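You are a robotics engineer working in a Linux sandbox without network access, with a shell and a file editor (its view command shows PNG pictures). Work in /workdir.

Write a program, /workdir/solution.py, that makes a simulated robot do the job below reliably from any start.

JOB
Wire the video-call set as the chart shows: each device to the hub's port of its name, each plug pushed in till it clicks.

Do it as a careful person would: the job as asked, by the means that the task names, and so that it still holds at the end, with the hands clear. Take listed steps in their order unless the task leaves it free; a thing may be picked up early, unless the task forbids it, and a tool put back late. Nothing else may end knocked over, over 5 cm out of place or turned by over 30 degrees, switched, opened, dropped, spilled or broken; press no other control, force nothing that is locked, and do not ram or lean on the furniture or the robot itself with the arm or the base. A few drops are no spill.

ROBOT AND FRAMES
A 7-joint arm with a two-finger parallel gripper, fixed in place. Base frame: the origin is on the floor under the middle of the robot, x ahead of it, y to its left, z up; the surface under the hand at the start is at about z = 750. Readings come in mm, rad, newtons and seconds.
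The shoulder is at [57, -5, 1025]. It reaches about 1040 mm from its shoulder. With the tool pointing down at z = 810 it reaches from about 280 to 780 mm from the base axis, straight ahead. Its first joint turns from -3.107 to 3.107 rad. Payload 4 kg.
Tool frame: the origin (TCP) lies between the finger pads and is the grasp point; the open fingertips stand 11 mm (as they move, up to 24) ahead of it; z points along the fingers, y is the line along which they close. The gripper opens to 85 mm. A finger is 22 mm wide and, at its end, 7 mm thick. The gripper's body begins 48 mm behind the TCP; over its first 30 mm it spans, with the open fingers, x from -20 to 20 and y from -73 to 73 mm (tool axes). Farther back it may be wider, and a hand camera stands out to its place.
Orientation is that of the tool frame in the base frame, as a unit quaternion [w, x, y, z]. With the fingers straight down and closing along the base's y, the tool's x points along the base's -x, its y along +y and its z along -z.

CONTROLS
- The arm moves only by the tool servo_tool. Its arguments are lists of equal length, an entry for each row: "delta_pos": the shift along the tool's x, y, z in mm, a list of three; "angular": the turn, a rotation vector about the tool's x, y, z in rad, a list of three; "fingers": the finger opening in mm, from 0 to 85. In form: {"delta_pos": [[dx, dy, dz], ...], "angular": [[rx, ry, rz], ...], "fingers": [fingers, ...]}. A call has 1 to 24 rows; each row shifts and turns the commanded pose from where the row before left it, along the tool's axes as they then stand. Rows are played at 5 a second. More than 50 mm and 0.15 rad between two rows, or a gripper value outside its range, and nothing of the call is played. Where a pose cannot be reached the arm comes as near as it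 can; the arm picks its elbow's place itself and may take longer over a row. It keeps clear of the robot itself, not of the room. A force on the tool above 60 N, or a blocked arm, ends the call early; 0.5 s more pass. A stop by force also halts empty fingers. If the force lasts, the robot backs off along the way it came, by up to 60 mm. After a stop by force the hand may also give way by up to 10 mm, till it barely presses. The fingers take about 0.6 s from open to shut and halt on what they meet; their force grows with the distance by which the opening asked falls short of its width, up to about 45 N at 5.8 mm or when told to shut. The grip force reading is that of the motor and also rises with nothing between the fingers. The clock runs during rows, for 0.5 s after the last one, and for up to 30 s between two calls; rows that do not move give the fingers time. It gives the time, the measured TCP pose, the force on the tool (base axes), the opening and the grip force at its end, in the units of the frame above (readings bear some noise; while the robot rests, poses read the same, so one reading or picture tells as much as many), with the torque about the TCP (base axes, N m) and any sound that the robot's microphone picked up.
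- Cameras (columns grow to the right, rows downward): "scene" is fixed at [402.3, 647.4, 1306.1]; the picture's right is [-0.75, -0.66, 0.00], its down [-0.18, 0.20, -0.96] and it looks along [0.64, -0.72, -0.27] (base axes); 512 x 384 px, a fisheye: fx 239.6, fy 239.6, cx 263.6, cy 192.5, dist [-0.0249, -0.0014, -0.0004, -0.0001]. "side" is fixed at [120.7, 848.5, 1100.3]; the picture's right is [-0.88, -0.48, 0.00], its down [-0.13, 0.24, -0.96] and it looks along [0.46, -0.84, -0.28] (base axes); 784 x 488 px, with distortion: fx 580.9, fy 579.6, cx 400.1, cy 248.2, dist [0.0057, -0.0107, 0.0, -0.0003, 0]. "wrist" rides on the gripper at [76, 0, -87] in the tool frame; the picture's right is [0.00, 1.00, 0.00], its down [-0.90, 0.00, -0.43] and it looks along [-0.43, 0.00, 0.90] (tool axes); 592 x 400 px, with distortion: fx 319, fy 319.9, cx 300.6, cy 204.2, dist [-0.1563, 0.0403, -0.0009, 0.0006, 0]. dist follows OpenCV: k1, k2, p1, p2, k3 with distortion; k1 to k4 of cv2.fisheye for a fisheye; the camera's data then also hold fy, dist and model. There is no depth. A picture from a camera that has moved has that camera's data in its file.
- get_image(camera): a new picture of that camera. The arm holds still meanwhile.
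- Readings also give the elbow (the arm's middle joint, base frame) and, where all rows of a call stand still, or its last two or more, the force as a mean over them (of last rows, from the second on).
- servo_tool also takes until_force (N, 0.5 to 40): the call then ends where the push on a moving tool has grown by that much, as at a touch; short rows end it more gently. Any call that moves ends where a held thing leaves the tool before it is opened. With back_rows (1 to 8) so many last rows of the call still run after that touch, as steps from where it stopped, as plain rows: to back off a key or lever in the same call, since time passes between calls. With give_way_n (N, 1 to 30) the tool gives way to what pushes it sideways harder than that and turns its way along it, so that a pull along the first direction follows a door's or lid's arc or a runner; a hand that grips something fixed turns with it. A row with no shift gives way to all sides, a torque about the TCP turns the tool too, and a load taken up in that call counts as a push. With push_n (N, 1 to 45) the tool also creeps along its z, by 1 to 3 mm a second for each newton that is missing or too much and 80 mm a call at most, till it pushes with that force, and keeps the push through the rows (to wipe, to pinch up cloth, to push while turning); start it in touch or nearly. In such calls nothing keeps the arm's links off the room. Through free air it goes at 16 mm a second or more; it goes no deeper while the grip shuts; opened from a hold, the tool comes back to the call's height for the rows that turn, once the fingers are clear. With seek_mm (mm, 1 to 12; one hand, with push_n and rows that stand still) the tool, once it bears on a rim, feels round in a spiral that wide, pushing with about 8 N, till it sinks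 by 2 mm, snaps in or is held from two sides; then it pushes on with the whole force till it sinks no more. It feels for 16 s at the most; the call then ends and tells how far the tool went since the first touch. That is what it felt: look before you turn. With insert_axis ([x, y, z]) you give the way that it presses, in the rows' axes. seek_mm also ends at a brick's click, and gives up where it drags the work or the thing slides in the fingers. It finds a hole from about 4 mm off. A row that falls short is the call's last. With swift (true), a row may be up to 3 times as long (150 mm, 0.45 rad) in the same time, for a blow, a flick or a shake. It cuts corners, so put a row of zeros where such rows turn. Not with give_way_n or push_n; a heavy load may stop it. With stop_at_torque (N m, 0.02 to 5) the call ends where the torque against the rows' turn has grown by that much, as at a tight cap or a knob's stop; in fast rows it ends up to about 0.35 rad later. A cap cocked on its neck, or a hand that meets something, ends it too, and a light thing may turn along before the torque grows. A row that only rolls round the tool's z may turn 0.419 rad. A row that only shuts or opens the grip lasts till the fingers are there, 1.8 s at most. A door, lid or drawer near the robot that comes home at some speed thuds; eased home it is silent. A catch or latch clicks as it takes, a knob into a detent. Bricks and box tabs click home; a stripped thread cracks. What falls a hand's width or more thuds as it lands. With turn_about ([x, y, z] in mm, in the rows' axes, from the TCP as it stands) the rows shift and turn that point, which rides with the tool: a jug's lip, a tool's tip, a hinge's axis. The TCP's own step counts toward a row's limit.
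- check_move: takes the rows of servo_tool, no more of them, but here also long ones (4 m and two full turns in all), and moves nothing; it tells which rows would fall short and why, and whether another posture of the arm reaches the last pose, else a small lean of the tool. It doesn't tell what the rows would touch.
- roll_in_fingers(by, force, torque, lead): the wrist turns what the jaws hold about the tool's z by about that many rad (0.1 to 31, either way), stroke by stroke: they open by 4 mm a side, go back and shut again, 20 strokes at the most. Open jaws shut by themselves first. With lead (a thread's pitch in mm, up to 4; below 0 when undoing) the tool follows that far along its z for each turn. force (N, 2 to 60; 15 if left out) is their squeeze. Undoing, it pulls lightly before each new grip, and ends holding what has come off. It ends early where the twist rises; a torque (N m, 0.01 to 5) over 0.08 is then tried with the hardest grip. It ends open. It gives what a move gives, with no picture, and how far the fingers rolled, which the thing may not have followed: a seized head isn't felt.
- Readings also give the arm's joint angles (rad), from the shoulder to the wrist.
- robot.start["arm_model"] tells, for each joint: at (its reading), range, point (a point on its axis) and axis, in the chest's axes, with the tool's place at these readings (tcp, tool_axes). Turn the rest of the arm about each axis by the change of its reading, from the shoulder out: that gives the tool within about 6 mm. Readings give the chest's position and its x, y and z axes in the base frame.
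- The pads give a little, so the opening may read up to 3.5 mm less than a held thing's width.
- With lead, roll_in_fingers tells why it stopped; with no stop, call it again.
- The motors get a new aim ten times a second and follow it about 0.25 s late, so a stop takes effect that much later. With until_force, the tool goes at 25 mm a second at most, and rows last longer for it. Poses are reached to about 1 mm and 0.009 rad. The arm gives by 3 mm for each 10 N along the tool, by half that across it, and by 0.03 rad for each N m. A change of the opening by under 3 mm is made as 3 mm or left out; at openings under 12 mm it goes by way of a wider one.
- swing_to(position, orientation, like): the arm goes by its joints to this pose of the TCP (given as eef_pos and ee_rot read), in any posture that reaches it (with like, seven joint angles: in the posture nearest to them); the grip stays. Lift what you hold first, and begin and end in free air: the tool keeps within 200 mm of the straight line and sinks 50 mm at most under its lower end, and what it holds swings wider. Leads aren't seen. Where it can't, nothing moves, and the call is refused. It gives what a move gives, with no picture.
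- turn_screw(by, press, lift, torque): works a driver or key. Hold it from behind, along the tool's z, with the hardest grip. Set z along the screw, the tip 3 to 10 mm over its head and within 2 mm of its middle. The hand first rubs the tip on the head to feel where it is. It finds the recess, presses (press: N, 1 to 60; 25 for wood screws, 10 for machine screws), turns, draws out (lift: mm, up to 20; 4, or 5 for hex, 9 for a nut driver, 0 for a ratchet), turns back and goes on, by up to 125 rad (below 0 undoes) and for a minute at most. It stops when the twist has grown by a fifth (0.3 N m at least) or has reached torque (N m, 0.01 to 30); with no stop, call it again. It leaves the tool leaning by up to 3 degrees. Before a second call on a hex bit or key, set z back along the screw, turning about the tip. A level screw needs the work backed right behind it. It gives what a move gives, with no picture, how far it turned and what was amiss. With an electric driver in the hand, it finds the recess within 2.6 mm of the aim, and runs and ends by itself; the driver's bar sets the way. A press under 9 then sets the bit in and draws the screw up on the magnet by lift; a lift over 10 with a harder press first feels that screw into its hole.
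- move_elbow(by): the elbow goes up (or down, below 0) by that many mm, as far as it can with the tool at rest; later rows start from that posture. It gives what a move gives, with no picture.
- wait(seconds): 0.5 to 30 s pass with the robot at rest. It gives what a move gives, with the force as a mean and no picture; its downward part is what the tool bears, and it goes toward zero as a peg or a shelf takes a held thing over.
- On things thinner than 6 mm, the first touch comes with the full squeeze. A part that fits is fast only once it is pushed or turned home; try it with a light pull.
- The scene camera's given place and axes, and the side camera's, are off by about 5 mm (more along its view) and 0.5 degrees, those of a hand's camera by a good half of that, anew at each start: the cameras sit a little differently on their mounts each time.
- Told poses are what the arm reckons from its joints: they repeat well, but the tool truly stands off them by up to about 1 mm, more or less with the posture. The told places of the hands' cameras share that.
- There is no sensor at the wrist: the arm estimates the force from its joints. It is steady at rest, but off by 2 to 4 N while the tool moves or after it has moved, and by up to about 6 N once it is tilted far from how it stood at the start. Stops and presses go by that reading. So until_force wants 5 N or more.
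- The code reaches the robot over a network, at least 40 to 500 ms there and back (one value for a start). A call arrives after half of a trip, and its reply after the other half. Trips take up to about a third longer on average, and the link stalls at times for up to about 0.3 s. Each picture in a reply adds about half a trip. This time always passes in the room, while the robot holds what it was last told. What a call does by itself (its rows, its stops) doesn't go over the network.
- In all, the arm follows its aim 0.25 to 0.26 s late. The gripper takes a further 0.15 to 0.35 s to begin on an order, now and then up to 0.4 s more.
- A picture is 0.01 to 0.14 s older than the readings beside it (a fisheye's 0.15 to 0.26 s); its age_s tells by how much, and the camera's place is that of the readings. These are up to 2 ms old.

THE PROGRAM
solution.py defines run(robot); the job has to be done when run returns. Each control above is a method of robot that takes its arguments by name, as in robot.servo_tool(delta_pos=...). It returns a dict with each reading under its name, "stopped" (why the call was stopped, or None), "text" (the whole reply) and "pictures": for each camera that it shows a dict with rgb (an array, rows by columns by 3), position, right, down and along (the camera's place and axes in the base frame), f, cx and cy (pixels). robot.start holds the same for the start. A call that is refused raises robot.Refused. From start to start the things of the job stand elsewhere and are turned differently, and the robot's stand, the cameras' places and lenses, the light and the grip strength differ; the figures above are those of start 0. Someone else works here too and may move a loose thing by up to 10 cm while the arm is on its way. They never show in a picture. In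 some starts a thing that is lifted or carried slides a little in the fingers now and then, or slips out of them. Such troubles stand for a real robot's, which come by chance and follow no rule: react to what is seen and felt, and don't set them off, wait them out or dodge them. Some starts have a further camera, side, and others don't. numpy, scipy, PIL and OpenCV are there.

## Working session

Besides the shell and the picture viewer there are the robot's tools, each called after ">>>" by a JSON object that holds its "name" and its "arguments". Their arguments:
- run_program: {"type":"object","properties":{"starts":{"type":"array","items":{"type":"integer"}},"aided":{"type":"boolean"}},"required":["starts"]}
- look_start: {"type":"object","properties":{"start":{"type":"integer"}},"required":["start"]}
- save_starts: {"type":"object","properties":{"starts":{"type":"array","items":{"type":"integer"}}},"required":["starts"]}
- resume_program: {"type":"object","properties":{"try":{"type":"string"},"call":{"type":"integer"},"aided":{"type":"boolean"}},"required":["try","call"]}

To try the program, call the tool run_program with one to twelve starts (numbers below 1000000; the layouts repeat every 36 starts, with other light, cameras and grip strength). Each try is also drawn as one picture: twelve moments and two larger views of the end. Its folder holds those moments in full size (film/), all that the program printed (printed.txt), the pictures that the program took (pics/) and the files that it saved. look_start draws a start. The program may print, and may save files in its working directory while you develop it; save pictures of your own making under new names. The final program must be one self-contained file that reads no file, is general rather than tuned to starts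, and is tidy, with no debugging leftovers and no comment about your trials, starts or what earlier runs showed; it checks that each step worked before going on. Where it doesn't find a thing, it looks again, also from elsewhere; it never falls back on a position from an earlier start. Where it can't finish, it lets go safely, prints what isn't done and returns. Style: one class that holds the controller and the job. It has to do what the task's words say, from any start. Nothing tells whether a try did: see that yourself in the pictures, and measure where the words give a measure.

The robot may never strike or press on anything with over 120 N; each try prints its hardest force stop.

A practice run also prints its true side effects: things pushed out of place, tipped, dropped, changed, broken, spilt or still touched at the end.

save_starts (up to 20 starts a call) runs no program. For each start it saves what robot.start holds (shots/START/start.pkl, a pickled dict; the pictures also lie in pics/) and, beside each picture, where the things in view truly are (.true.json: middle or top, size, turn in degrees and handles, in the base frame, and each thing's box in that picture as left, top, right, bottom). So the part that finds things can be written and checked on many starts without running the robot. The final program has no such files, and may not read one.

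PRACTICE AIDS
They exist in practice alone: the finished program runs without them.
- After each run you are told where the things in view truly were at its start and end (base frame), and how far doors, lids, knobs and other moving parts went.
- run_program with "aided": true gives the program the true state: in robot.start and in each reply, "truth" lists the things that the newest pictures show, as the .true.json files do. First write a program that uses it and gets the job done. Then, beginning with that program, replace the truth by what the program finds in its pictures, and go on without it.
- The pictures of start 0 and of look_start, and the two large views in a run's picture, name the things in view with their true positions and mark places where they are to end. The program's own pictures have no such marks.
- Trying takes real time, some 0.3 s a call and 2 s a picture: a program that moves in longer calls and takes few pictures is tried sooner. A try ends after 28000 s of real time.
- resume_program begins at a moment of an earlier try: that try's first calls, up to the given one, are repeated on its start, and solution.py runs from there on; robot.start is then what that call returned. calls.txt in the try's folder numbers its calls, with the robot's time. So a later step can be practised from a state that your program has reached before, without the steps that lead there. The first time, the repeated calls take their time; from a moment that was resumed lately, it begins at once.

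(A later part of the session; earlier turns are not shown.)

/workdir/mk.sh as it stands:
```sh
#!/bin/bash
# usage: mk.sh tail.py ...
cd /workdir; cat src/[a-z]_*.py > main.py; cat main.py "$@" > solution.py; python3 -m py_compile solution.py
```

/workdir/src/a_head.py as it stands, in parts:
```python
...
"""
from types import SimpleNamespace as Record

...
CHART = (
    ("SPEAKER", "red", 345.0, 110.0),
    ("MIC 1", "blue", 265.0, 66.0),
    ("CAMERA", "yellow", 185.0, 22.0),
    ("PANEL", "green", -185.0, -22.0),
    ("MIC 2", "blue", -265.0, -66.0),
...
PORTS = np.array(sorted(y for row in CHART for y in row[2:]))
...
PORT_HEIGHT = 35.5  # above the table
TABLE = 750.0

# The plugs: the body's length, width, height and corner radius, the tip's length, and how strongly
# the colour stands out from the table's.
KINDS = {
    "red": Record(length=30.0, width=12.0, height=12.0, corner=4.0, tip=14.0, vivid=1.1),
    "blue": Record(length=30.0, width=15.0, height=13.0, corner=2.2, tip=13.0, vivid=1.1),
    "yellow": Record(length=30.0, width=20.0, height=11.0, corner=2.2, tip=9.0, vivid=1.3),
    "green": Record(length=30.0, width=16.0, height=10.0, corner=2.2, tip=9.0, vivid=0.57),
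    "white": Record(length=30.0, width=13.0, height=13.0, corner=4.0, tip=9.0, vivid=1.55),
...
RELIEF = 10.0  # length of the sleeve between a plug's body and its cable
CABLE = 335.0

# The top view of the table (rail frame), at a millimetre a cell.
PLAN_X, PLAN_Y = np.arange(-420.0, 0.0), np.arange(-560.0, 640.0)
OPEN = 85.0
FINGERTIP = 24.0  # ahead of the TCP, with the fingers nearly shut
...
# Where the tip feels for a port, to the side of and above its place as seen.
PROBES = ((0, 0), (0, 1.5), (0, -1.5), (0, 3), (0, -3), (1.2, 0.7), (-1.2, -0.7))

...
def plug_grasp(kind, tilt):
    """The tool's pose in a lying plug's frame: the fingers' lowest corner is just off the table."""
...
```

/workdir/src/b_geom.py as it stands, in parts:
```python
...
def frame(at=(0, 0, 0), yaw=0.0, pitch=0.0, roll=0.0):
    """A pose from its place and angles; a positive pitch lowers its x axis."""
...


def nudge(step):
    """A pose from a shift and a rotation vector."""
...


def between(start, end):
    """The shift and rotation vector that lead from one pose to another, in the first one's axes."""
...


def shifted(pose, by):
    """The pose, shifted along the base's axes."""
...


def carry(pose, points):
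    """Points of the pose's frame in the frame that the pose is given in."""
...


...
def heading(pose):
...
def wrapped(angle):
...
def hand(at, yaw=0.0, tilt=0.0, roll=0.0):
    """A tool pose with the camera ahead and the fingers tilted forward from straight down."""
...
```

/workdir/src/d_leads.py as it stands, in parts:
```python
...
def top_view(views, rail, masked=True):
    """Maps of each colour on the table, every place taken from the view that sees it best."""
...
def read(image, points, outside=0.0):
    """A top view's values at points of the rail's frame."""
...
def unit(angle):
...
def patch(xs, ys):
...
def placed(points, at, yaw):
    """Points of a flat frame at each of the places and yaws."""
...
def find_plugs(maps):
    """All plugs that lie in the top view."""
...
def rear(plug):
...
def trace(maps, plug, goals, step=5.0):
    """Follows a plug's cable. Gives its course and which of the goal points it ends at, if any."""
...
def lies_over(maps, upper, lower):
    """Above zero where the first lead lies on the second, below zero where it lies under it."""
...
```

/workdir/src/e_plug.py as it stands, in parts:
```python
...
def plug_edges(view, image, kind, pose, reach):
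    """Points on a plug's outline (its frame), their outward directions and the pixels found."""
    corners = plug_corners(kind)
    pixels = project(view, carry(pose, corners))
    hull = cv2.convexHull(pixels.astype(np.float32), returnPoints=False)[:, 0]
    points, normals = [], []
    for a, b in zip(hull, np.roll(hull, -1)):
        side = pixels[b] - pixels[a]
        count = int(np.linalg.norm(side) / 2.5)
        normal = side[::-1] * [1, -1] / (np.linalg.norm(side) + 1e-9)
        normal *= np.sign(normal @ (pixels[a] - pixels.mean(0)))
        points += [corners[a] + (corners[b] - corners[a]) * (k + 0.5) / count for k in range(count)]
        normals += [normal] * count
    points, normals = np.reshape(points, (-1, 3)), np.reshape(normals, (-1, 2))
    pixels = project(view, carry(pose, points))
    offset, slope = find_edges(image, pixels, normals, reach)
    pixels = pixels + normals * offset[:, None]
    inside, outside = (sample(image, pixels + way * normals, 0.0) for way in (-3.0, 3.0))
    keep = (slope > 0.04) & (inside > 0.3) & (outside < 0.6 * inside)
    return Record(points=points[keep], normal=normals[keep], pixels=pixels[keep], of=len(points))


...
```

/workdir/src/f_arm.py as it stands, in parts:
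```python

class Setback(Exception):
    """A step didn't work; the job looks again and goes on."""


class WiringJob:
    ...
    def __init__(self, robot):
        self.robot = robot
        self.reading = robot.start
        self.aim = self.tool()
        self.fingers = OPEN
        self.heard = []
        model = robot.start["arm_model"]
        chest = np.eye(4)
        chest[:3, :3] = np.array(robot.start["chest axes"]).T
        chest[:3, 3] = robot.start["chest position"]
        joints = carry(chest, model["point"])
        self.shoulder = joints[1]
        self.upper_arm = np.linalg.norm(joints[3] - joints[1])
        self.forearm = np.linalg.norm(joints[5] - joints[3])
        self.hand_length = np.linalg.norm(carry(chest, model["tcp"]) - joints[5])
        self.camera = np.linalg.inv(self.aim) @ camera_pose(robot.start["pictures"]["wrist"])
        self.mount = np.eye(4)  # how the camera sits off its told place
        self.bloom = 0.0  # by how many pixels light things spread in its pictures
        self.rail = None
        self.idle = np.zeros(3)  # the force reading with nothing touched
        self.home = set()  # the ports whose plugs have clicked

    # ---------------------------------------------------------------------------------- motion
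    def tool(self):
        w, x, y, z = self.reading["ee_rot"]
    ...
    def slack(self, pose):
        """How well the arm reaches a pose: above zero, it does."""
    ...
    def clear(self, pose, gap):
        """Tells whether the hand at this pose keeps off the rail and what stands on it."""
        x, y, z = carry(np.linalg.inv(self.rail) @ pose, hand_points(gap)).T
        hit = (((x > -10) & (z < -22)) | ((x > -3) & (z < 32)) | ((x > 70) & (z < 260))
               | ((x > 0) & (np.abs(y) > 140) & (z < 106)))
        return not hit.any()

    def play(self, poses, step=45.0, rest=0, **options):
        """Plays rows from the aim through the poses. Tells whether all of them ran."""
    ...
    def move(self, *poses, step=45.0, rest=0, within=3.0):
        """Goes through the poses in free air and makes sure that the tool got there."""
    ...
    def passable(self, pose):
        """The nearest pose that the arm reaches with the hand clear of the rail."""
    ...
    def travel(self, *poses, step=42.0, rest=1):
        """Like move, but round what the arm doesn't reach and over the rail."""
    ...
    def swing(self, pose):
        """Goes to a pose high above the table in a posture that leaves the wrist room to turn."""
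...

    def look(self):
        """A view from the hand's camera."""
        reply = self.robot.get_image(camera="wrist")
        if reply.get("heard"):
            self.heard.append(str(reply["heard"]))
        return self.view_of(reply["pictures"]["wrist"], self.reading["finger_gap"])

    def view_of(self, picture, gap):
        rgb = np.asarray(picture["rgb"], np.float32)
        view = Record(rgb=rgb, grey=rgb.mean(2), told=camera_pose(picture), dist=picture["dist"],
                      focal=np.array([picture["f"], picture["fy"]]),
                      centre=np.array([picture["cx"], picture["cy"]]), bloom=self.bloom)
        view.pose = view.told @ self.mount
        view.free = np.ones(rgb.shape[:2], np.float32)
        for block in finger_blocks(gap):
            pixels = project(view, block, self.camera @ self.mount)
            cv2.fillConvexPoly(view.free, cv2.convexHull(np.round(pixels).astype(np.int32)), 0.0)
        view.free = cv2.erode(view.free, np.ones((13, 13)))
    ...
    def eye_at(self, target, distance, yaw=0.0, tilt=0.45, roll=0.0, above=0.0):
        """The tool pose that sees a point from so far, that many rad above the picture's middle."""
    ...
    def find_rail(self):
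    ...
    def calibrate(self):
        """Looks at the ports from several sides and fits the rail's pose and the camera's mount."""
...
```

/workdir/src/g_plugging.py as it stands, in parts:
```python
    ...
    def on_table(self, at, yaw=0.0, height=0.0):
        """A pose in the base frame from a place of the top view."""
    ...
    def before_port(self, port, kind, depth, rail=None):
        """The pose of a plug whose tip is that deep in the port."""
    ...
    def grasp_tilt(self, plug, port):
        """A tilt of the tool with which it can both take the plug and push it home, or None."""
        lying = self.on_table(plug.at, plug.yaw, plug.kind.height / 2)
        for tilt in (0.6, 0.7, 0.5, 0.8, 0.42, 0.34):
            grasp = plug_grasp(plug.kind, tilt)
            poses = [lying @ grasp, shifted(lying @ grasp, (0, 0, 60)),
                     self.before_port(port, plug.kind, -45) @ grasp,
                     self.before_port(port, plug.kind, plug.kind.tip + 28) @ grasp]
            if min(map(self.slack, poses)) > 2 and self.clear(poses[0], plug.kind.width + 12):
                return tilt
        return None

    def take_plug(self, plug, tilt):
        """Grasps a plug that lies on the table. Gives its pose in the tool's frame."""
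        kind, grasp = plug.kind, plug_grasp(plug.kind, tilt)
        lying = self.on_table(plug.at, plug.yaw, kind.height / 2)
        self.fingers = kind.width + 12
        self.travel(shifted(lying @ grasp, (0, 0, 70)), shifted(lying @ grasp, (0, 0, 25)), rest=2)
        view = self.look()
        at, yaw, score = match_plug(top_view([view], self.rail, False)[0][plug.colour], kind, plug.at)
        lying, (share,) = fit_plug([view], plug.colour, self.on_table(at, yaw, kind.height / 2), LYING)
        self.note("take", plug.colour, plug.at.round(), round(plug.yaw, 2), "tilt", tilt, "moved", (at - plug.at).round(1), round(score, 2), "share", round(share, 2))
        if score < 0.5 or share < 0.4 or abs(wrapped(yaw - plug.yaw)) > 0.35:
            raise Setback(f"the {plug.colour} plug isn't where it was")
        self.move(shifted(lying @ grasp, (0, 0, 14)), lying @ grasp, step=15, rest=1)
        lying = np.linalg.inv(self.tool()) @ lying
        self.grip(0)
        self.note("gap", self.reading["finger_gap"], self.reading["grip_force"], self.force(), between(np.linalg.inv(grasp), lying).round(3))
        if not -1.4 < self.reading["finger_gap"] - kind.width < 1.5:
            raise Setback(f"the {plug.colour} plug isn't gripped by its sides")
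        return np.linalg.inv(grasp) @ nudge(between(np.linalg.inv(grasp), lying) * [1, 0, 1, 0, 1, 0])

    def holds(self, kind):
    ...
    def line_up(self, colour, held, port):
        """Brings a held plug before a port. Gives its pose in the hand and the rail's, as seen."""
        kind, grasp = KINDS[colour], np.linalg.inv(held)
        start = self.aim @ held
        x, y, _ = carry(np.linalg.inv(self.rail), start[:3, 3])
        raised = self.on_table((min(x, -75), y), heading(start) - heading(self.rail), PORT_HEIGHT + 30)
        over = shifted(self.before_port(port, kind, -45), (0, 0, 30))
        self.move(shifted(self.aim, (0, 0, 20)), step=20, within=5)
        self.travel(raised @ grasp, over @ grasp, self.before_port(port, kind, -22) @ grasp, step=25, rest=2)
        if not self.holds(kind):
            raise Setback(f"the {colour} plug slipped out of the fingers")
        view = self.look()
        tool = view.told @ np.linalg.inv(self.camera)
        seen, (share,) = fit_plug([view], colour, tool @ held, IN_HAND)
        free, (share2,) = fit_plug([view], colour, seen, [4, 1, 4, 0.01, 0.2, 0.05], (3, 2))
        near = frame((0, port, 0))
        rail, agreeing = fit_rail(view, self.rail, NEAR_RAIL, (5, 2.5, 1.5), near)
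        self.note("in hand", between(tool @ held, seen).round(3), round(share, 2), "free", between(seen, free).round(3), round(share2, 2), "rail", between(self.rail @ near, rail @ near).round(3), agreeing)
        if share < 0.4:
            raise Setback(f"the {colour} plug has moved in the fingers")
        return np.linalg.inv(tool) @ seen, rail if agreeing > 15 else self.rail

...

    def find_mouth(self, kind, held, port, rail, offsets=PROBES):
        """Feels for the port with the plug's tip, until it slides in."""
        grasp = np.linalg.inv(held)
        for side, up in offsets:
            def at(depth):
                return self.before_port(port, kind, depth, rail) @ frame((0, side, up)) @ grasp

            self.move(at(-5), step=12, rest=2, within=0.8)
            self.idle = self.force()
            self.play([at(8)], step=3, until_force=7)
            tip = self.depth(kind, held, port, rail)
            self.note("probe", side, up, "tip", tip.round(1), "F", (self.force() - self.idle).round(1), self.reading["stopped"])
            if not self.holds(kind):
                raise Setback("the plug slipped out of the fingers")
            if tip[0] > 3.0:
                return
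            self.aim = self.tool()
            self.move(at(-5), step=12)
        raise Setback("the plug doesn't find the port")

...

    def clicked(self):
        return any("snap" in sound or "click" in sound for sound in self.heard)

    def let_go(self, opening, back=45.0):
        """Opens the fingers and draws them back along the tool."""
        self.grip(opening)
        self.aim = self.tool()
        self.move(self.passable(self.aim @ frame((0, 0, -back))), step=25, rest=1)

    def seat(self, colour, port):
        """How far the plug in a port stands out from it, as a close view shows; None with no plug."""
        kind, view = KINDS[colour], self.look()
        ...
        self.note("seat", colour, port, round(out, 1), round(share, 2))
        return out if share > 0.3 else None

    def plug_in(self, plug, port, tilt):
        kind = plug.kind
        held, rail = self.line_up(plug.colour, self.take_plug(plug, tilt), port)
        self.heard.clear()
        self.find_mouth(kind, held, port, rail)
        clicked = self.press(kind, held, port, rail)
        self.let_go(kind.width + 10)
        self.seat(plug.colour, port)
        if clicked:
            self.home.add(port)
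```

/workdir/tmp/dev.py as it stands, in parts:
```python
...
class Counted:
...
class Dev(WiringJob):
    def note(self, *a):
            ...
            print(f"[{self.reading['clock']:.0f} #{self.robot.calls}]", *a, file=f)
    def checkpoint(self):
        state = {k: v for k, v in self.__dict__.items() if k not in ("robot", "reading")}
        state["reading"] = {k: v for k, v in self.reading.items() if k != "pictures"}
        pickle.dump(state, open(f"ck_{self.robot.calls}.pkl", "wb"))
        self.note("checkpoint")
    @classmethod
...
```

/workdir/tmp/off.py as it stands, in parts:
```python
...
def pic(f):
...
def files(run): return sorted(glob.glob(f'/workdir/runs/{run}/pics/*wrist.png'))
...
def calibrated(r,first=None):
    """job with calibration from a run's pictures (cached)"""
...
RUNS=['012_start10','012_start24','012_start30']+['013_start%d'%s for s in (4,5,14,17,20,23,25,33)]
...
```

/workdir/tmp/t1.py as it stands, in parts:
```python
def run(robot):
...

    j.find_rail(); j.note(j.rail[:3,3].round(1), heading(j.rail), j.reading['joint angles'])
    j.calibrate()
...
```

View /workdir/tmp/a.png

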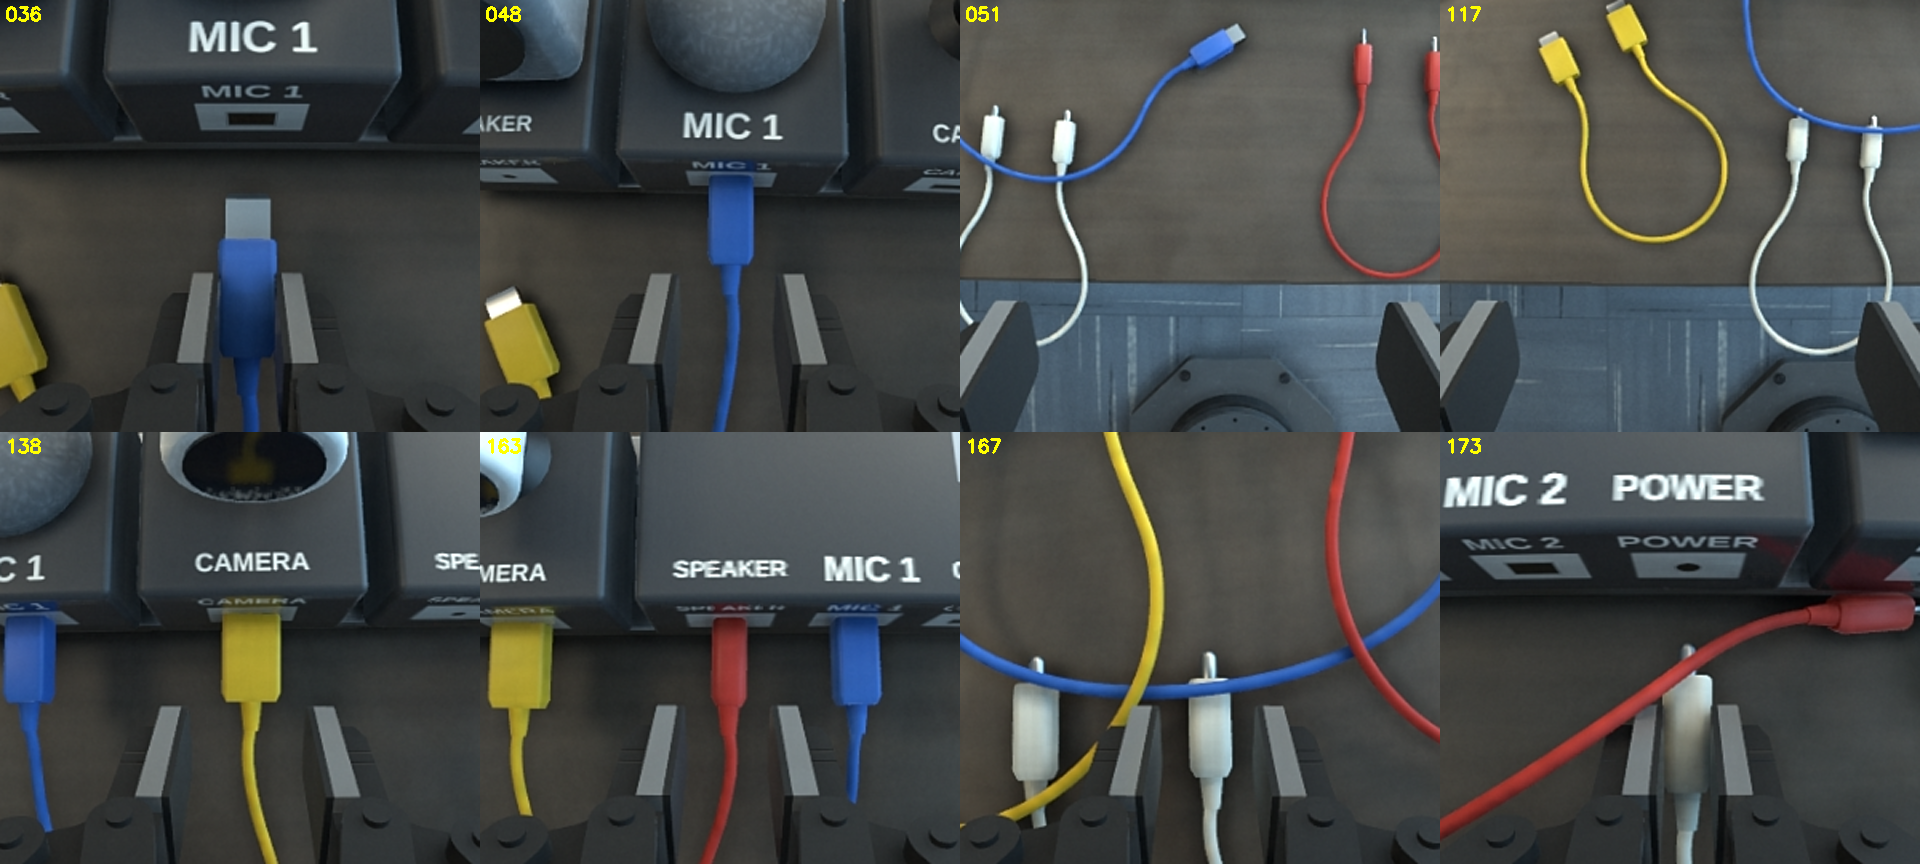

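```bash
cd /workdir && cat >> src/d_leads.py <<'E'


def outline_course(plugs, cable):
    """A lead's course from tip to tip."""
    ends = [plug.at + np.arange(plug.kind.length / 2 + plug.kind.tip, -22, -5)[:, None] * unit(plug.yaw)
            for plug in plugs]
    return np.concatenate([ends[0], cable] + [end[::-1] for end in ends[1:]])


def cells(points):
    return np.round(np.asarray(points) - [PLAN_X[0], PLAN_Y[0]])[..., ::-1].astype(np.int32)


def strangers(scene, colour):
    """Where the top view shows something other than a lead of that colour."""
    return np.max([scene.fixed] + [scene.maps[other] for other in KINDS if other != colour], 0)


def room_round(scene, lead):
    """How far each place of the table is from all but this lead."""
    own = np.zeros(scene.fixed.shape, np.uint8)
    cv2.polylines(own, [cells(lead.course)], False, 1, 9)
    for plug in lead.plugs:
        span = plug.at + np.outer([-12, 12 + plug.kind.tip], unit(plug.yaw))
        cv2.polylines(own, [cells(span)], False, 1, int(plug.kind.width + 8))
    taken = np.max([scene.fixed] + [image * (1 - own * (colour in (lead.colour, "white")))
                                    for colour, image in scene.maps.items()], 0) > 0.3
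    taken[PLAN_X < EDGE + 4] = False
    return cv2.distanceTransform(np.uint8(~taken & scene.seen), cv2.DIST_L2, 5)


def lies_free(scene, plug):
    """Tells whether nothing lies over a plug or where the fingers would close on it."""
    half, side = plug.kind.length / 2, plug.kind.width / 2
    beside = np.concatenate([patch(np.arange(-half - 3, 4), way * np.arange(side + 4, side + 14))
                             for way in (-1, 1)])
    near = np.concatenate([beside, patch(np.arange(-half - 5, half + plug.kind.tip + 3),
                                         np.arange(-side - 3, side + 4))])
    others = np.max([scene.fixed] + [image for colour, image in scene.maps.items()
                                     if colour not in (plug.colour, "white")], 0)
    metal = (near[:, 0] > half - 3) & (np.abs(near[:, 1]) < side + 2)
    hits = (read(others, placed(near, plug.at, plug.yaw)) > 0.4).sum()
    hits += (read(scene.maps[plug.colour], placed(beside, plug.at, plug.yaw)) > 0.4).sum()
    if plug.colour != "white":
        hits += (read(scene.maps["white"], placed(near[~metal], plug.at, plug.yaw)) > 0.4).sum()
    return hits < 8


def cable_frame(cable, index):
    """The place and the direction of a cable at one of its points."""
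    dx, dy = cable[min(index + 2, len(cable) - 1)] - cable[max(index - 2, 0)]
    return cable[index], np.arctan2(dy, dx)


def pinch_is_free(scene, lead, index):
    """Tells whether the cable shows at this point, with nothing else where the fingers would close."""
    at, along = cable_frame(lead.cable, index)
    across = np.arange(-15.0, 16)
    own = read(scene.maps[lead.colour], placed(patch(np.arange(-10.0, 11), across), at, along))
    own = own.reshape(len(across), -1)
    others = read(strangers(scene, lead.colour), placed(patch(np.arange(-13.0, 14), across), at, along))
    hits = (others > 0.4).sum() + (own[np.abs(across) > 6] > 0.4).sum()
    return hits < 6 and own[np.abs(across) < 3].max(0).mean() > 0.25
E
python3 - <<'E'
s=open('/workdir/src/a_head.py').read()
s=s.replace('''TABLE = 750.0
''','''TABLE = 750.0
EDGE = -250.0  # the x of the table's front edge
''')
s=s.replace('''CABLE = 335.0
''','''CABLE = 335.0
HANG = 192.0  # from the middle of a hanging lead down to its tips
''')
s=s.replace("PROBES = ((0, 0), (0, 1.5), (0, -1.5), (0, 3), (0, -3), (1.2, 0.7), (-1.2, -0.7))","PROBES = ((0.3, 1), (0.3, 3), (0.3, -1), (1.5, 1), (-1, 1), (0.3, 5), (0.3, -3))")
s+='''

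def cable_grasp(yaw, tilt):
    """The tool's pose that pinches a cable which runs through the origin, on the table."""
    tool = hand((0, 0, 0), yaw, tilt)
    x, y, _ = carry(tool, (-8 * np.sign(tilt), 0, FINGERTIP))
    return shifted(tool, (-x, -y, FINGERTIP * np.cos(tilt) + 11 * abs(np.sin(tilt))))
'''
open('/workdir/src/a_head.py','w').write(s)
s=open('/workdir/src/e_plug.py').read()
s=s.replace("(slope > 0.04) & (inside > 0.3) & (outside < 0.6 * inside)","(slope > 0.025) & (inside > 0.2) & (outside < 0.65 * inside)")
open('/workdir/src/e_plug.py','w').write(s)
s=open('/workdir/src/f_arm.py').read()
s=s.replace('''        return not hit.any()
''','''        for port in self.home:
            hit |= (x > -43) & (np.abs(y - port) < 11) & (np.abs(z) < 8)
        return not hit.any()
''')
s=s.replace('''        self.home = set()  # the ports whose plugs have clicked
''','''        self.home = set()  # the ports whose plugs have clicked
        self.way_back = []  # poses that lead to where what the hand holds can be put down
        self.tried = Counter()
''')
open('/workdir/src/f_arm.py','w').write(s)
s=open('/workdir/src/a_head.py').read()
s=s.replace("from types import","from collections import Counter\nfrom types import")
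open('/workdir/src/a_head.py','w').write(s)

s=open('/workdir/src/g_plugging.py').read()
s=s.replace('''        lying = np.linalg.inv(self.tool()) @ lying
        self.grip(0)
''','''        lying = np.linalg.inv(self.tool()) @ lying
        self.grip(0)
''')
s=s.replace('''            if min(map(self.slack, poses)) > 2 and self.clear(poses[0], plug.kind.width + 12):
                return tilt''','''            if min(map(self.slack, poses)) > 2 and all(
                    self.clear(shifted(poses[0], (0, 0, up)), plug.kind.width + 12) for up in (0, 10, 20, 30)):
                return tilt''')
a=s.index("        raised = self.on_table(");b=s.index("        if not self.holds(kind):")
s=s[:a]+'''        raised = self.on_table((min(x, -70), y), heading(start) - heading(self.rail), PORT_HEIGHT + 30)
        over = shifted(self.before_port(port, kind, -35), (0, 0, 30))
        self.way_back = [shifted(self.aim, (0, 0, 2))]
        self.move(shifted(self.aim, (0, 0, 20)), step=20, within=5)
        self.way_back[:0] = [raised @ grasp, self.aim]
        self.travel(raised @ grasp, over @ grasp, self.before_port(port, kind, -22) @ grasp, step=25, rest=2)
        self.way_back[:0] = [self.aim, over @ grasp]
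'''+s[b:]
a=s.index("    def find_mouth");b=s.index("    def clicked")
s=s[:a]+'''    def insert(self, kind, held, port, rail):
        """Feels for the port with the plug's tip and pushes the plug in where it gives."""
        grasp = np.linalg.inv(held)
        for side, up in PROBES:
            before, inside = (self.before_port(port, kind, depth, rail) @ frame((0, side, up)) @ grasp
                              for depth in (-5, 8))
            self.move(before, step=12, rest=2, within=0.8)
            self.idle = self.force()
            self.play([inside], step=3, until_force=7)
            tip = self.depth(kind, held, port, rail)
            self.note("probe", side, up, "tip", tip.round(1), "F", (self.force() - self.idle).round(1))
            if tip[0] > 0.6 and self.holds(kind) and self.press(kind, held, port, rail):
                return
            if not self.holds(kind):
                raise Setback("the plug slipped out of the fingers")
            self.aim = self.tool()
            self.move(shifted(self.aim, -rail[:3, 0] * (self.depth(kind, held, port, rail)[0] + 6)), step=8)
        raise Setback("the plug doesn't find the port")

    def press(self, kind, held, port, rail):
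        """Pushes straight along the port with a rising force, until the plug clicks.

        Tells whether the plug got well into the port."""
        self.aim = start = self.tool()
        axes, ahead, push = rail[:3, :3], np.zeros(3), 0.0
        for _ in range(14):
            short = kind.tip - self.depth(kind, held, port, rail)[0]
            if self.clicked() or push > (50 if short < 7 else 24) or short < -4:
                break
            force = (self.force() - self.idle) @ axes
            more = np.clip((54 - push) * 0.35, 1.0, 4.0 if push > 5 else 6.0)
            ahead += [more, 0.12 * force[1], 0.12 * force[2] + 0.18 * more]
            ran = self.play([shifted(start, axes @ ahead)], step=3, rest=2)
            push = -(self.force() - self.idle) @ axes[:, 0]
            self.note("  push", ahead.round(1), "tip", self.depth(kind, held, port, rail).round(1), "F", (self.force() - self.idle).round(1), "rot", between(start, self.tool())[3:].round(3), self.reading["finger_gap"], self.heard)
            if not ran:
                break
        entered = self.clicked() or self.depth(kind, held, port, rail)[0] > kind.tip - 7
        self.play([shifted(self.tool(), -axes[:, 0] * 0.05 * push)], step=8, rest=1)
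        return entered

'''+s[b:]
s=s.replace('''        self.grip(opening)
        self.aim = self.tool()
''','''        self.way_back = []
        self.grip(opening)
        self.aim = self.tool()
''')
a=s.index("    def plug_in(")
s=s[:a]+'''    def plug_in(self, plug, port, tilt):
        held, rail = self.line_up(plug.colour, self.take_plug(plug, tilt), port)
        self.heard.clear()
        self.insert(plug.kind, held, port, rail)
        self.let_go(plug.kind.width + 10)
        self.make_fast(plug.colour, port, tilt)

    def make_fast(self, colour, port, tilt):
        """Makes sure that a plug in its port is home, with a new grip and a new push if need be."""
        kind, grasp = KINDS[colour], plug_grasp(KINDS[colour], tilt)
        for attempt in range(4):
            out, rail = self.seat(colour, port)
            if self.clicked() and (out is None or out < 2.5) or attempt and out is not None and out < 1.2:
                self.home.add(port)
                return
            if out is None:
                raise Setback(f"the {colour} plug isn't in its port")
            self.heard.clear()
            pose = self.before_port(port, kind, kind.tip - out, rail) @ frame((-3, 0, -1)) @ grasp
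            self.move(pose @ frame((0, 0, -25)), pose, step=15, rest=2, within=1.0)
            self.idle = self.force()
            self.grip(0)
            self.press(kind, np.linalg.inv(grasp) @ frame((3, 0, 1)), port, rail)
            self.let_go(kind.width + 10)
        raise Setback(f"the {colour} plug doesn't click")
'''
s=s.replace("        return out if share > 0.3 else None","        return out if share > 0.3 else None, rail")
open('/workdir/src/g_plugging.py','w').write(s)
E
cat > src/h_cable.py <<'E'

    # ------------------------------------------------------------------------------ moving a lead
    def leaning(self, pinch, grasp):
        """The tool's pose for a pinched cable, leant about the cable if the reach asks for it."""
        for lean in sorted(np.arange(-0.7, 0.71, 0.05), key=abs):
            tool = pinch @ grasp
            axis = carry(tool, (1, 0, 0)) - tool[:3, 3]
            axis = np.r_[axis[:2] / np.linalg.norm(axis[:2]), 0]
            turn = frame(pinch[:3, 3]) @ nudge(np.r_[0, 0, 0, lean * axis]) @ frame(-pinch[:3, 3])
            if self.slack(turn @ tool) > 4 and self.clear(turn @ tool, 0.0):
                return turn @ tool
        return None

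    def cable_moves(self, along, stations):
        """The tool's poses that pinch a cable at the first station and take it through the others.

        A station is a place, a yaw and a height; the cable runs at the given yaw at the first."""
        frames = [self.on_table(*station) for station in stations]
        turned = stations[-1][1] - stations[0][1]
        for tilt in (0.0, 0.25, -0.25, 0.45, -0.45):
            for yaw in sorted(wrapped(along + np.array([0, np.pi])), key=lambda y: abs(y + turned / 2 - 0.2)):
                grasp = cable_grasp(yaw - stations[0][1], tilt)
                first = frames[0] @ grasp
                if (max(abs(yaw), abs(yaw + turned)) > 2.4 or self.slack(first) < 4
                        or self.slack(shifted(first, (0, 0, 35))) < 0 or not self.clear(first, 16.0)):
                    continue
                poses = [self.leaning(pinch, grasp) for pinch in frames[1:]]
                if all(pose is not None for pose in poses):
                    return [first] + poses
        return None

    def pinch(self, lead, index, pose):
        """Takes a lead's cable at one of its points."""
        at, along = cable_frame(lead.cable, index)
        self.fingers = 30.0
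        self.travel(self.passable(shifted(pose, (0, 0, 80))), shifted(pose, (0, 0, 35)), rest=2)
        image = top_view([self.look()], self.rail, False)[0][lead.colour]
        shifts = np.arange(-8, 8.1, 0.5)[:, None] * unit(along + np.pi / 2)
        stretch = lead.cable[max(index - 3, 0):index + 4]
        shown = ndimage.gaussian_filter1d(read(image, stretch + shifts[:, None]).mean(1), 2.0)
        shift = shifts[np.argmax(shown)]
        self.note("pinch", lead.colour, at.round(), "shift", shift.round(1), round(float(shown.max()), 2))
        if shown.max() < 0.25:
            raise Setback(f"the {lead.colour} lead isn't where it was")
        pose = shifted(pose, self.rail[:3, :2] @ shift - [0, 0, 0.3 if at[0] > EDGE - 14 else 6])
        self.fingers = 15.0
        self.move(shifted(pose, (0, 0, 18)), shifted(pose, (0, 0, 8)), step=12, rest=2)
        self.play([pose], step=5, rest=1)
        self.grip(0)
        self.note("pinched", self.reading["finger_gap"], self.reading["grip_force"], self.force())
        if not 0.1 < self.reading["finger_gap"] < 4.0:
            raise Setback(f"the {lead.colour} cable isn't between the fingers, or not alone")

    def shift_lead(self, lead, index, poses, pause):
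        """Pinches a lead, takes it through the poses and lets go. It rests at one, to stop swinging."""
        self.pinch(lead, index, poses[0])
        self.aim = self.tool()
        self.way_back = [shifted(poses[0], (0, 0, 8))]
        self.travel(*poses[1:pause], step=24, rest=4)
        self.note("carried", self.reading["finger_gap"])
        if self.reading["finger_gap"] < 0.1:
            raise Setback(f"the {lead.colour} lead slipped out of the fingers")
        self.way_back = [poses[-1]]
        self.travel(*poses[pause:], step=22)
        self.let_go(18.0, 55.0)
E
cat > src/i_plan.py <<'E'

    # ------------------------------------------------------------------------------------ planning
    def survey(self, places):
        """Looks at the table from above these places and finds the leads that aren't done."""
        self.fingers, views = OPEN, []
        if carry(np.linalg.inv(self.rail), self.aim[:3, 3])[1] > 0:
            places = places[::-1]
        for y in places:
            pose = self.passable(self.eye_at(carry(self.rail, (-145, y, -PORT_HEIGHT)), 380, above=0.18))
            self.travel(self.passable(shifted(self.aim, (0, 0, max(0, pose[2, 3] - 100 - self.aim[2, 3])))), pose)
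            views.append(self.look())
        joints = np.abs(self.reading["joint angles"])
        self.note("joints", self.reading["joint angles"])
        if joints[0] > 1.9 or joints[2] > 1.9 or joints[4] > 1.9 or joints[6] > 2.2:
            self.swing(self.aim)
        return self.read_scene(views)

    def read_scene(self, views):
        maps, seen = top_view(views, self.rail)
        maps["white"][PLAN_X < EDGE] *= maps["white"][PLAN_X < EDGE] > 0.55
        fixed = np.zeros(seen.shape, np.float32)
        for port in self.home:
            cv2.polylines(fixed, [cells([(0, port), (-42, port)])], False, 1.0, 16)
        scene = Record(maps=maps, seen=seen, fixed=fixed, leads=[])
        plugs = [plug for plug in find_plugs(maps) if plug.at[0] < -22 or abs(plug.yaw) > 0.6]
        for colour in KINDS:
            rows = [row for row in CHART if row[1] == colour and not self.home.issuperset(row[2:])]
            begun = [(row, port) for row in rows for port in row[2:] if port in self.home]
            expected = 2 * len(rows) - len(begun)
            loose = [plug for plug in plugs if plug.colour == colour][:expected]
            sockets = [self.seen_at(views, (-40, port, 0)) for _, port in begun]
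            single = []
            while loose:
                plug = loose.pop(0)
                others = loose + [other for other, _ in single]
                cable, end = trace(maps, plug, [rear(other) for other in others] + sockets)
                if end is None:
                    single.append((plug, cable))
                elif end < len(others):
                    loose = [other for other in loose if other is not others[end]]
                    single = [entry for entry in single if entry[0] is not others[end]]
                    scene.leads.append(make_lead([plug, others[end]], cable, [row for row in rows if not self.home & set(row[2:])]))
                    expected -= 2
                else:
                    scene.leads.append(make_lead([plug], cable, [begun[end - len(others)][0]]))
                    expected -= 1
            for plug, cable in single:
                known = len(begun) == 1 and expected == 1
                scene.leads.append(make_lead([plug], cable, [begun[0][0]] if known else []))
        self.note("scene", [(l.colour, [(p.at.round().tolist(), round(p.yaw, 1)) for p in l.plugs], len(l.cable), [r[0] for r in l.rows]) for l in scene.leads])
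        return scene

    def seen_at(self, views, point):
        """Where a raised point of the rail's frame shows in the top view."""
        eye = min((carry(np.linalg.inv(self.rail), view.pose[:3, 3]) for view in views),
                  key=lambda eye: abs(eye[1] - point[1]))
        return (eye + (point - eye) * (eye[2] + PORT_HEIGHT - 4) / (eye[2] - point[2]))[:2]

    def pluggable(self, scene, plug, port):
        """The tool's tilt if this plug can go from where it lies into the port, or None."""
        if abs(plug.yaw) < 1.5 and plug.at[0] > EDGE + 25 and lies_free(scene, plug):
            return self.grasp_tilt(plug, port)
        return None

    def second_plug_steps(self, scene, lead):
        """Ways to go on with a lead that has one end home."""
        row, (plug,) = lead.rows[0], lead.plugs
        anchor, port = sorted(row[2:], key=lambda y: y not in self.home)
        tilt = self.pluggable(scene, plug, port)
        if tilt is not None:
            yield Step(0.0, "plug", lead, row, lambda: self.plug_in(plug, port, tilt))
        yield from self.tug_steps(scene, lead, row, 1.0, anchor, port)

    def tug_steps(self, scene, lead, row, cost, anchor=None, port=None):
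        """A way to lay a lead's first plug in a free place, by the cable just behind it."""
        plug, room = lead.plugs[0], room_round(scene, lead)
        index = next((i for i in range(3, min(len(lead.cable) - 2, 40))
                      if lead.cable[i, 0] > EDGE - 90 and pinch_is_free(scene, lead, i)), None)
        if index is None:
            return
        at, along = cable_frame(lead.cable, index)
        behind = 5 * index + RELIEF + plug.kind.length / 2
        spots = patch(np.arange(-170.0, -69, 10), np.arange(-400.0, 401, 10))
        options = []
        for yaw in (0.0, -0.45, 0.45):
            grips = spots - behind * unit(yaw)
            rating = crowding(room, plug.kind, spots, yaw) + np.linalg.norm(spots - plug.at, axis=1) / 200 + abs(yaw)
            rating += 5 * (np.linalg.norm(spots - plug.at, axis=1) < 25) + 5 * (grips[:, 0] < EDGE - 30)
            if anchor is not None:
                pull = np.linalg.norm(grips - [-90, anchor], axis=1) + 5 * index
                side = (spots[:, 1] - anchor) * np.sign(port - anchor)
                rating += 9 * (pull > CABLE - 90) + np.maximum(60 - side, 0) / 30 + np.abs(side - 120) / 200
            options += [(rating[k], grips[k], spots[k], yaw) for k in np.argsort(rating)[:8]]
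        start = float(wrapped(along + np.pi))
        for rating, grip, spot, yaw in sorted(options, key=lambda option: option[0]):
            lift = 35 + 2.5 * index
            poses = self.cable_moves(along, [(at, start, 0), (at + 25 * unit(along), start, lift),
                                             (grip + 35 * unit(yaw), yaw, lift), (grip + 10 * unit(yaw), yaw, 15), (grip, yaw, 7)])
            landed = Record(at=spot, yaw=yaw, kind=plug.kind)
            if poses is not None and (port is None or self.grasp_tilt(landed, port) is not None):
                yield Step(cost + rating, "tug", lead, row, lambda: self.shift_lead(lead, index, poses, 3), (index, spot, yaw))
                return

    def first_plug_steps(self, scene, lead, row):
        """Ways to plug in one end of a loose lead from where it lies."""
        plugs, ports = sorted(lead.plugs, key=lambda plug: plug.at[1]), sorted(row[2:])
        for k in (0, 1):
            plug, other, port = plugs[k], plugs[1 - k], ports[k]
            strain = first_plug_strain(other.at, port, ports[1 - k])
            tilt = self.pluggable(scene, plug, port) if strain < 2.5 and abs(other.yaw) < 1.2 else None
            if tilt is not None:
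                cost = 2 + strain + 1.5 * (self.pluggable(scene, other, ports[1 - k]) is None)
                yield Step(cost, "plug", lead, row, lambda a=plug, b=port, c=tilt: self.plug_in(a, b, c))

    def carry_steps(self, scene, lead, row):
        """A way to lift a loose lead by its middle and lay it down before its ports."""
        middle, kind, ports = (len(lead.cable) - 1) / 2, lead.plugs[0].kind, sorted(row[2:])
        indices = sorted(range(int(middle) - 12, int(middle) + 14), key=lambda i: abs(i - middle))
        indices = [i for i in indices if pinch_is_free(scene, lead, i)]
        room = room_round(scene, lead)
        spots = patch(np.arange(-175.0, -69, 7.5), np.arange(-390.0, 391, 7.5))
        for index in indices[:12:4]:
            at, along = cable_frame(lead.cable, index)
            centre = np.mean([plug.at for plug in lead.plugs], 0)
            facing = max(wrapped(along + np.array([1, -1]) * np.pi / 2),
                         key=lambda yaw: unit(yaw) @ (lead.cable.mean(0) - at))
            longer = 5 * (index - middle) * np.sign(np.sin(along - facing))
            options = []
            for yaw in (0.0, -0.3, 0.3):
                right, left = np.moveaxis(placed(np.array([(longer, -29), (-longer, 29)]), spots, yaw), 1, 0)
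                rating = (crowding(room, kind, right, yaw) + crowding(room, kind, left, yaw) + 2 * abs(yaw)
                          + np.minimum(first_plug_strain(left, *ports), first_plug_strain(right, *ports[::-1]))
                          + np.abs(spots[:, 0] + 105) / 150 + 3 * (np.linalg.norm(spots - centre, axis=1) < 25))
                options += [(rating[k], spots[k], yaw, (right[k], left[k])) for k in np.argsort(rating)[:25]]
            for rating, spot, yaw, landed in sorted(options, key=lambda option: option[0]):
                if any(self.grasp_tilt(Record(at=place, yaw=yaw, kind=kind), port) is None
                       for place, port in zip(landed, ports)):
                    continue
                covered = any(plug.at[0] > -190 and min(other[2:]) - 20 < plug.at[1] < max(other[2:]) + 20
                              for plug in lead.plugs for other in CHART if self.home.issuperset(other[2:]))
                stations, pause = carry_stations(at, facing, centre, covered, spot, yaw, abs(longer))
                poses = self.cable_moves(along, stations)
                if poses is not None:
                    yield Step(3.5 + rating + abs(longer) / 25, "carry", lead, row,
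                               lambda: self.shift_lead(lead, index, poses, pause), (longer, spot, yaw, covered))
                    return
                break

    def steps(self, scene, only):
        """All the ways to get on with the job from what the survey shows."""
        for lead in scene.leads:
            rows = [row for row in lead.rows if only in (None, row)]
            if len(lead.plugs) == 1 and rows:
                yield from self.second_plug_steps(scene, lead)
            elif len(lead.plugs) == 1 and only is None:
                yield from self.tug_steps(scene, lead, None, 12.0)
            elif rows:
                others = [other for other in scene.leads if other is not lead]
                burden = sum(2.0 * np.clip(lies_over(scene.maps, other, lead) + 0.7, 0, 1.5)
                             for other in others if touches(other, lead))
                for row in rows:
                    low, high = sorted(row[2:])
                    buried = sum(0.3 * (low < plug.at[1] < high) for other in others for plug in other.plugs)
                    extra = burden + buried + abs(row[3]) / 150
                    for step in (*self.first_plug_steps(scene, lead, row), *self.carry_steps(scene, lead, row)):
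                        yield step._replace(cost=step.cost + extra)
                if only is None:
                    yield from self.tug_steps(scene, lead, None, 10.0 + burden)

    def advance(self, row):
        """Looks and takes the best step. Gives the chart's row if its lead is still to be finished."""
        scene = self.survey([-270, 0, 270] if row is None else [np.mean(row[2:])])

        def key(step):
            return step.name, step.lead.colour, len(self.home)

        steps = sorted(self.steps(scene, row), key=lambda step: step.cost + 1.5 * self.tried[key(step)])
        self.note("steps", [(round(float(s.cost), 1), s.name, s.lead.colour, s.row and s.row[0]) for s in steps[:7]], steps and steps[0].info)
        if not steps or (row is not None and steps[0].cost > 8):
            raise Setback("there is no good way to go on from this view")
        self.tried[key(steps[0])] += 1
        steps[0].take()
        row = steps[0].row
        return None if row is None or self.home.issuperset(row[2:]) else row

    def withdraw(self):
        """Puts down what the hand holds and takes the hand off the table."""
        self.aim = self.tool()
        try:
            if self.way_back and self.fingers == 0 and self.reading["finger_gap"] > 0.1:
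                self.travel(*self.way_back, step=20)
        except Setback:
            self.aim = self.tool()
        self.way_back = []
        if self.fingers == 0:
            self.grip(max(self.reading["finger_gap"] + 12, 16))
        self.aim = self.tool()
        self.play([self.aim @ frame((0, 0, -50))], step=25)

    def wire(self, row=None):
        for _ in range(70):
            if len(self.home) == len(PORTS):
                break
            self.checkpoint(row)
            try:
                row = self.advance(row)
            except Setback as trouble:
                self.note("SETBACK", trouble)
                self.withdraw()
                row = None
E
cat >> src/d_leads.py <<'E'


def make_lead(plugs, cable, rows):
    """A lead with its loose plugs, its cable's course and the rows of the chart that it can serve."""
    return Record(colour=plugs[0].colour, plugs=plugs, cable=cable, rows=rows,
                  course=outline_course(plugs, cable))


def touches(one, other):
    return np.linalg.norm(one.course[:, None] - other.course, axis=2).min() < 4


def crowding(room, kind, spots, yaw):
    """A cost for laying a plug at each of the spots, by how near other things are."""
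    free = read(room, placed(patch([-20.0, -8, 4, 16, 26], [0]), spots, yaw)).min(-1)
    return (np.clip(kind.width / 2 + 26 - free, 0, 24) / 10) ** 2 + 9 * (spots[:, 0] > -60)


def first_plug_strain(other, port, other_port):
    """A cost for plugging one end in while the other lies there: it shouldn't be dragged or crossed."""
    side = (other[..., 1] - port) * np.sign(other_port - port)
    apart = np.hypot(side, other[..., 0] + 60)
    return np.maximum(apart - 170, 0) / 40 + np.maximum(55 - side, 0) / 12 + np.abs(side - 90) / 400


def carry_stations(at, facing, plugs, covered, spot, yaw, longer):
    """Places, yaws and heights for the pinched middle of a lead, and how many lead up to its pause.

    The lead is stood up over its plugs, or drawn out backwards where a wired one covers it,
    carried with the plugs hanging, and laid down backwards so that they point ahead."""
    hang = HANG + longer
    top = np.array([np.clip(plugs[0], -185, -185 if covered else -115), plugs[1]])
    stations = [(at, facing, 0.0)]
    stations += [(top + (at - top) * np.cos(turn), facing, (hang - 25) * np.sin(turn))
                 for turn in (0.15, 0.5, 0.85, 1.2, np.pi / 2)]
    end = spot + (18 + longer) * unit(yaw)
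    stations += [(top, facing, hang + 40), ((min(end[0], -140), end[1]), yaw, hang + 40), (end, yaw, hang + 30)]
    pause = len(stations)
    stations += [(end - (155 + longer) * (np.cos(turn)) * unit(yaw), yaw, (hang - 27) * np.sin(turn))
                 for turn in (np.pi / 2, 1.3, 1.0, 0.7, 0.4, 0.06)]
    return stations, pause
E
python3 - <<'E'
s=open('/workdir/src/f_arm.py').read()
s=s.replace('''
class Setback(Exception):''','''
Step = namedtuple("Step", "cost name lead row take info", defaults=[None])


class Setback(Exception):''',1)
open('/workdir/src/f_arm.py','w').write(s)
s=open('/workdir/src/a_head.py').read()
s=s.replace("import Counter","import Counter, namedtuple")
open('/workdir/src/a_head.py','w').write(s)
s=open('/workdir/tmp/dev.py').read()
s=s.replace("def checkpoint(self):","def checkpoint(self, row=None):").replace('''        pickle.dump(state''','''        state["row"] = row
        pickle.dump(state''').replace('self.note("checkpoint")','self.note("checkpoint", sorted(self.home))')
s=s.replace('''        return self.view''','''        return self.view''')
s+='''    def look(self):
        v = super().look()
        self.shots = getattr(self, "shots", 0) + 1
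        self.note("   (pic", self.shots, ")") if False else None
        return v
    def read_scene(self, views):
        scene = super().read_scene(views)
        COL = dict(red=(0,0,255),blue=(255,120,0),green=(0,200,0),yellow=(0,220,255),white=(255,255,255))
        im = np.clip(sum(scene.maps[c][::-1,::-1,None]*np.array(COL[c])*0.9 for c in scene.maps)+scene.fixed[::-1,::-1,None]*60,0,255).astype(np.uint8).copy()
        px = lambda p: np.round(np.stack([PLAN_Y[-1]-p[...,1],PLAN_X[-1]-p[...,0]],-1)).astype(np.int32)
        for l in scene.leads:
            cv2.polylines(im,[px(l.cable)],False,(255,0,255),1)
            for p in l.plugs:
                cv2.arrowedLine(im,tuple(px(p.at)),tuple(px(p.at+30*unit(p.yaw))),(255,0,255) if lies_free(scene,p) else (0,0,0),2)
        cv2.imwrite(f"plan_{self.robot.calls:04d}.png", im[:390,130:1130])
        return scene
'''
open('/workdir/tmp/dev.py','w').write(s)
E
cat > tmp/full.py <<'E'

def run(robot):
    j = Dev(Counted(robot))
    try:
        j.find_rail(); j.calibrate()
        j.wire()
    except Exception:
        j.note(traceback.format_exc()); print(traceback.format_exc()[-600:])
    print("home", len(j.home), "setbacks", open("log.txt").read().count("SETBACK"))
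E
./mk.sh tmp/dev.py tmp/full.py
cat > tmp/x.py <<'E'
from off import *
import time
for r in RUNS:
    j=calibrated(r); j.note=lambda *a:None
    vs=[j.view_of(pic(f),85) for f in files(r)[-3:]]
    t=time.time();sc=j.read_scene(vs);t1=time.time()
    st=sorted(j.steps(sc,None),key=lambda s:s.cost)
    print(r,round(t1-t,1),round(time.time()-t1,1),[(round(float(s.cost),1),s.name,s.lead.colour[0],s.row and s.row[0][-3:]) for s in st[:7]],[int(lies_free(sc,p)) for l in sc.leads for p in l.plugs])
E
cd tmp && python3 x.py
```

```text
012_start10 1.1 0.8 [(3.6, 'plug', 'b', 'C 1'), (4.2, 'plug', 'b', 'C 1'), (4.7, 'carry', 'b', 'C 1'), (5.7, 'plug', 'b', 'C 2'), (5.7, 'plug', 'b', 'C 2'), (5.9, 'carry', 'r', 'KER'), (6.1, 'carry', 'b', 'C 2')] [1, 1, 1, 1, 1, 1, 1, 1, 1, 1, 1, 1]
012_start24 0.9 0.8 [(4.1, 'plug', 'b', 'C 2'), (4.6, 'plug', 'b', 'C 2'), (6.2, 'carry', 'b', 'C 2'), (6.4, 'plug', 'b', 'C 1'), (7.0, 'carry', 'w', 'WER'), (7.3, 'carry', 'r', 'KER'), (7.6, 'carry', 'y', 'ERA')] [1, 1, 1, 1, 1, 1, 1, 1, 1, 1, 1, 1]
012_start30 0.8 0.8 [(4.0, 'carry', 'y', 'ERA'), (5.3, 'carry', 'w', 'WER'), (5.7, 'plug', 'b', 'C 2'), (5.8, 'plug', 'b', 'C 2'), (6.2, 'plug', 'b', 'C 1'), (6.3, 'carry', 'b', 'C 1'), (6.7, 'carry', 'r', 'KER')] [1, 1, 1, 1, 1, 1, 1, 1, 1, 1, 1, 1]
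013_start4 0.8 0.5 [(2.5, 'plug', 'b', 'C 2'), (2.6, 'plug', 'b', 'C 2'), (4.0, 'carry', 'b', 'C 2'), (4.7, 'carry', 'b', 'C 1'), (4.8, 'plug', 'b', 'C 1'), (7.3, 'carry', 'b', 'C 2'), (7.5, 'carry', 'g', 'NEL')] [1, 1, 1, 1, 1, 1, 1, 1, 1, 1, 1, 1]
013_start5 0.8 0.6 [(2.5, 'plug', 'b', 'C 2'), (3.3, 'plug', 'b', 'C 2'), (3.5, 'plug', 'b', 'C 1'), (4.1, 'carry', 'b', 'C 2'), (4.1, 'plug', 'b', 'C 1'), (5.4, 'carry', 'b', 'C 1'), (5.7, 'carry', 'b', 'C 2')] [1, 1, 1, 1, 1, 1, 1, 1, 1, 1, 1, 1]
013_start14 0.8 0.6 [(5.1, 'carry', 'b', 'C 1'), (5.1, 'plug', 'b', 'C 1'), (7.0, 'carry', 'y', 'ERA'), (7.4, 'carry', 'g', 'NEL'), (7.6, 'plug', 'b', 'C 2'), (8.3, 'carry', 'b', 'C 2'), (8.8, 'carry', 'w', 'WER')] [1, 1, 1, 0, 1, 1, 1, 1, 1, 1, 1, 1]
013_start17 0.9 0.6 [(4.3, 'carry', 'b', 'C 2'), (4.7, 'carry', 'b', 'C 1'), (5.0, 'carry', 'g', 'NEL'), (5.0, 'carry', 'w', 'WER'), (5.2, 'carry', 'b', 'C 2'), (5.4, 'plug', 'b', 'C 1'), (6.8, 'carry', 'b', 'C 1')] [1, 1, 1, 1, 1, 1, 1, 1, 1, 1, 1, 1]
013_start20 0.8 0.6 [(2.8, 'plug', 'b', 'C 2'), (2.8, 'plug', 'b', 'C 2'), (4.4, 'carry', 'b', 'C 2'), (4.4, 'plug', 'b', 'C 1'), (5.5, 'plug', 'b', 'C 1'), (5.6, 'carry', 'b', 'C 1'), (7.2, 'carry', 'b', 'C 1')] [1, 1, 1, 1, 1, 1, 1, 1, 1, 1, 1, 1]
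013_start23 0.9 0.6 [(2.8, 'plug', 'b', 'C 2'), (2.9, 'plug', 'b', 'C 2'), (4.4, 'carry', 'b', 'C 2'), (5.4, 'carry', 'w', 'WER'), (5.7, 'plug', 'b', 'C 1'), (5.8, 'carry', 'b', 'C 1'), (6.1, 'plug', 'b', 'C 1')] [1, 1, 1, 1, 1, 1, 0, 1, 1, 1, 1, 1]
013_start25 1.0 0.8 [(2.8, 'plug', 'b', 'C 2'), (3.6, 'plug', 'b', 'C 2'), (4.4, 'carry', 'b', 'C 2'), (4.7, 'carry', 'y', 'ERA'), (4.7, 'carry', 'b', 'C 1'), (4.9, 'carry', 'b', 'C 1'), (5.1, 'carry', 'r', 'KER')] [1, 1, 1, 1, 1, 1, 1, 1, 1, 1, 1, 1]
013_start33 0.9 0.6 [(3.8, 'plug', 'b', 'C 2'), (4.1, 'plug', 'b', 'C 2'), (4.7, 'carry', 'b', 'C 1'), (5.1, 'plug', 'b', 'C 1'), (5.3, 'carry', 'w', 'WER'), (5.5, 'carry', 'b', 'C 2'), (6.4, 'carry', 'y', 'ERA')] [1, 1, 1, 1, 1, 1, 1, 1, 1, 1, 1, 1]
```

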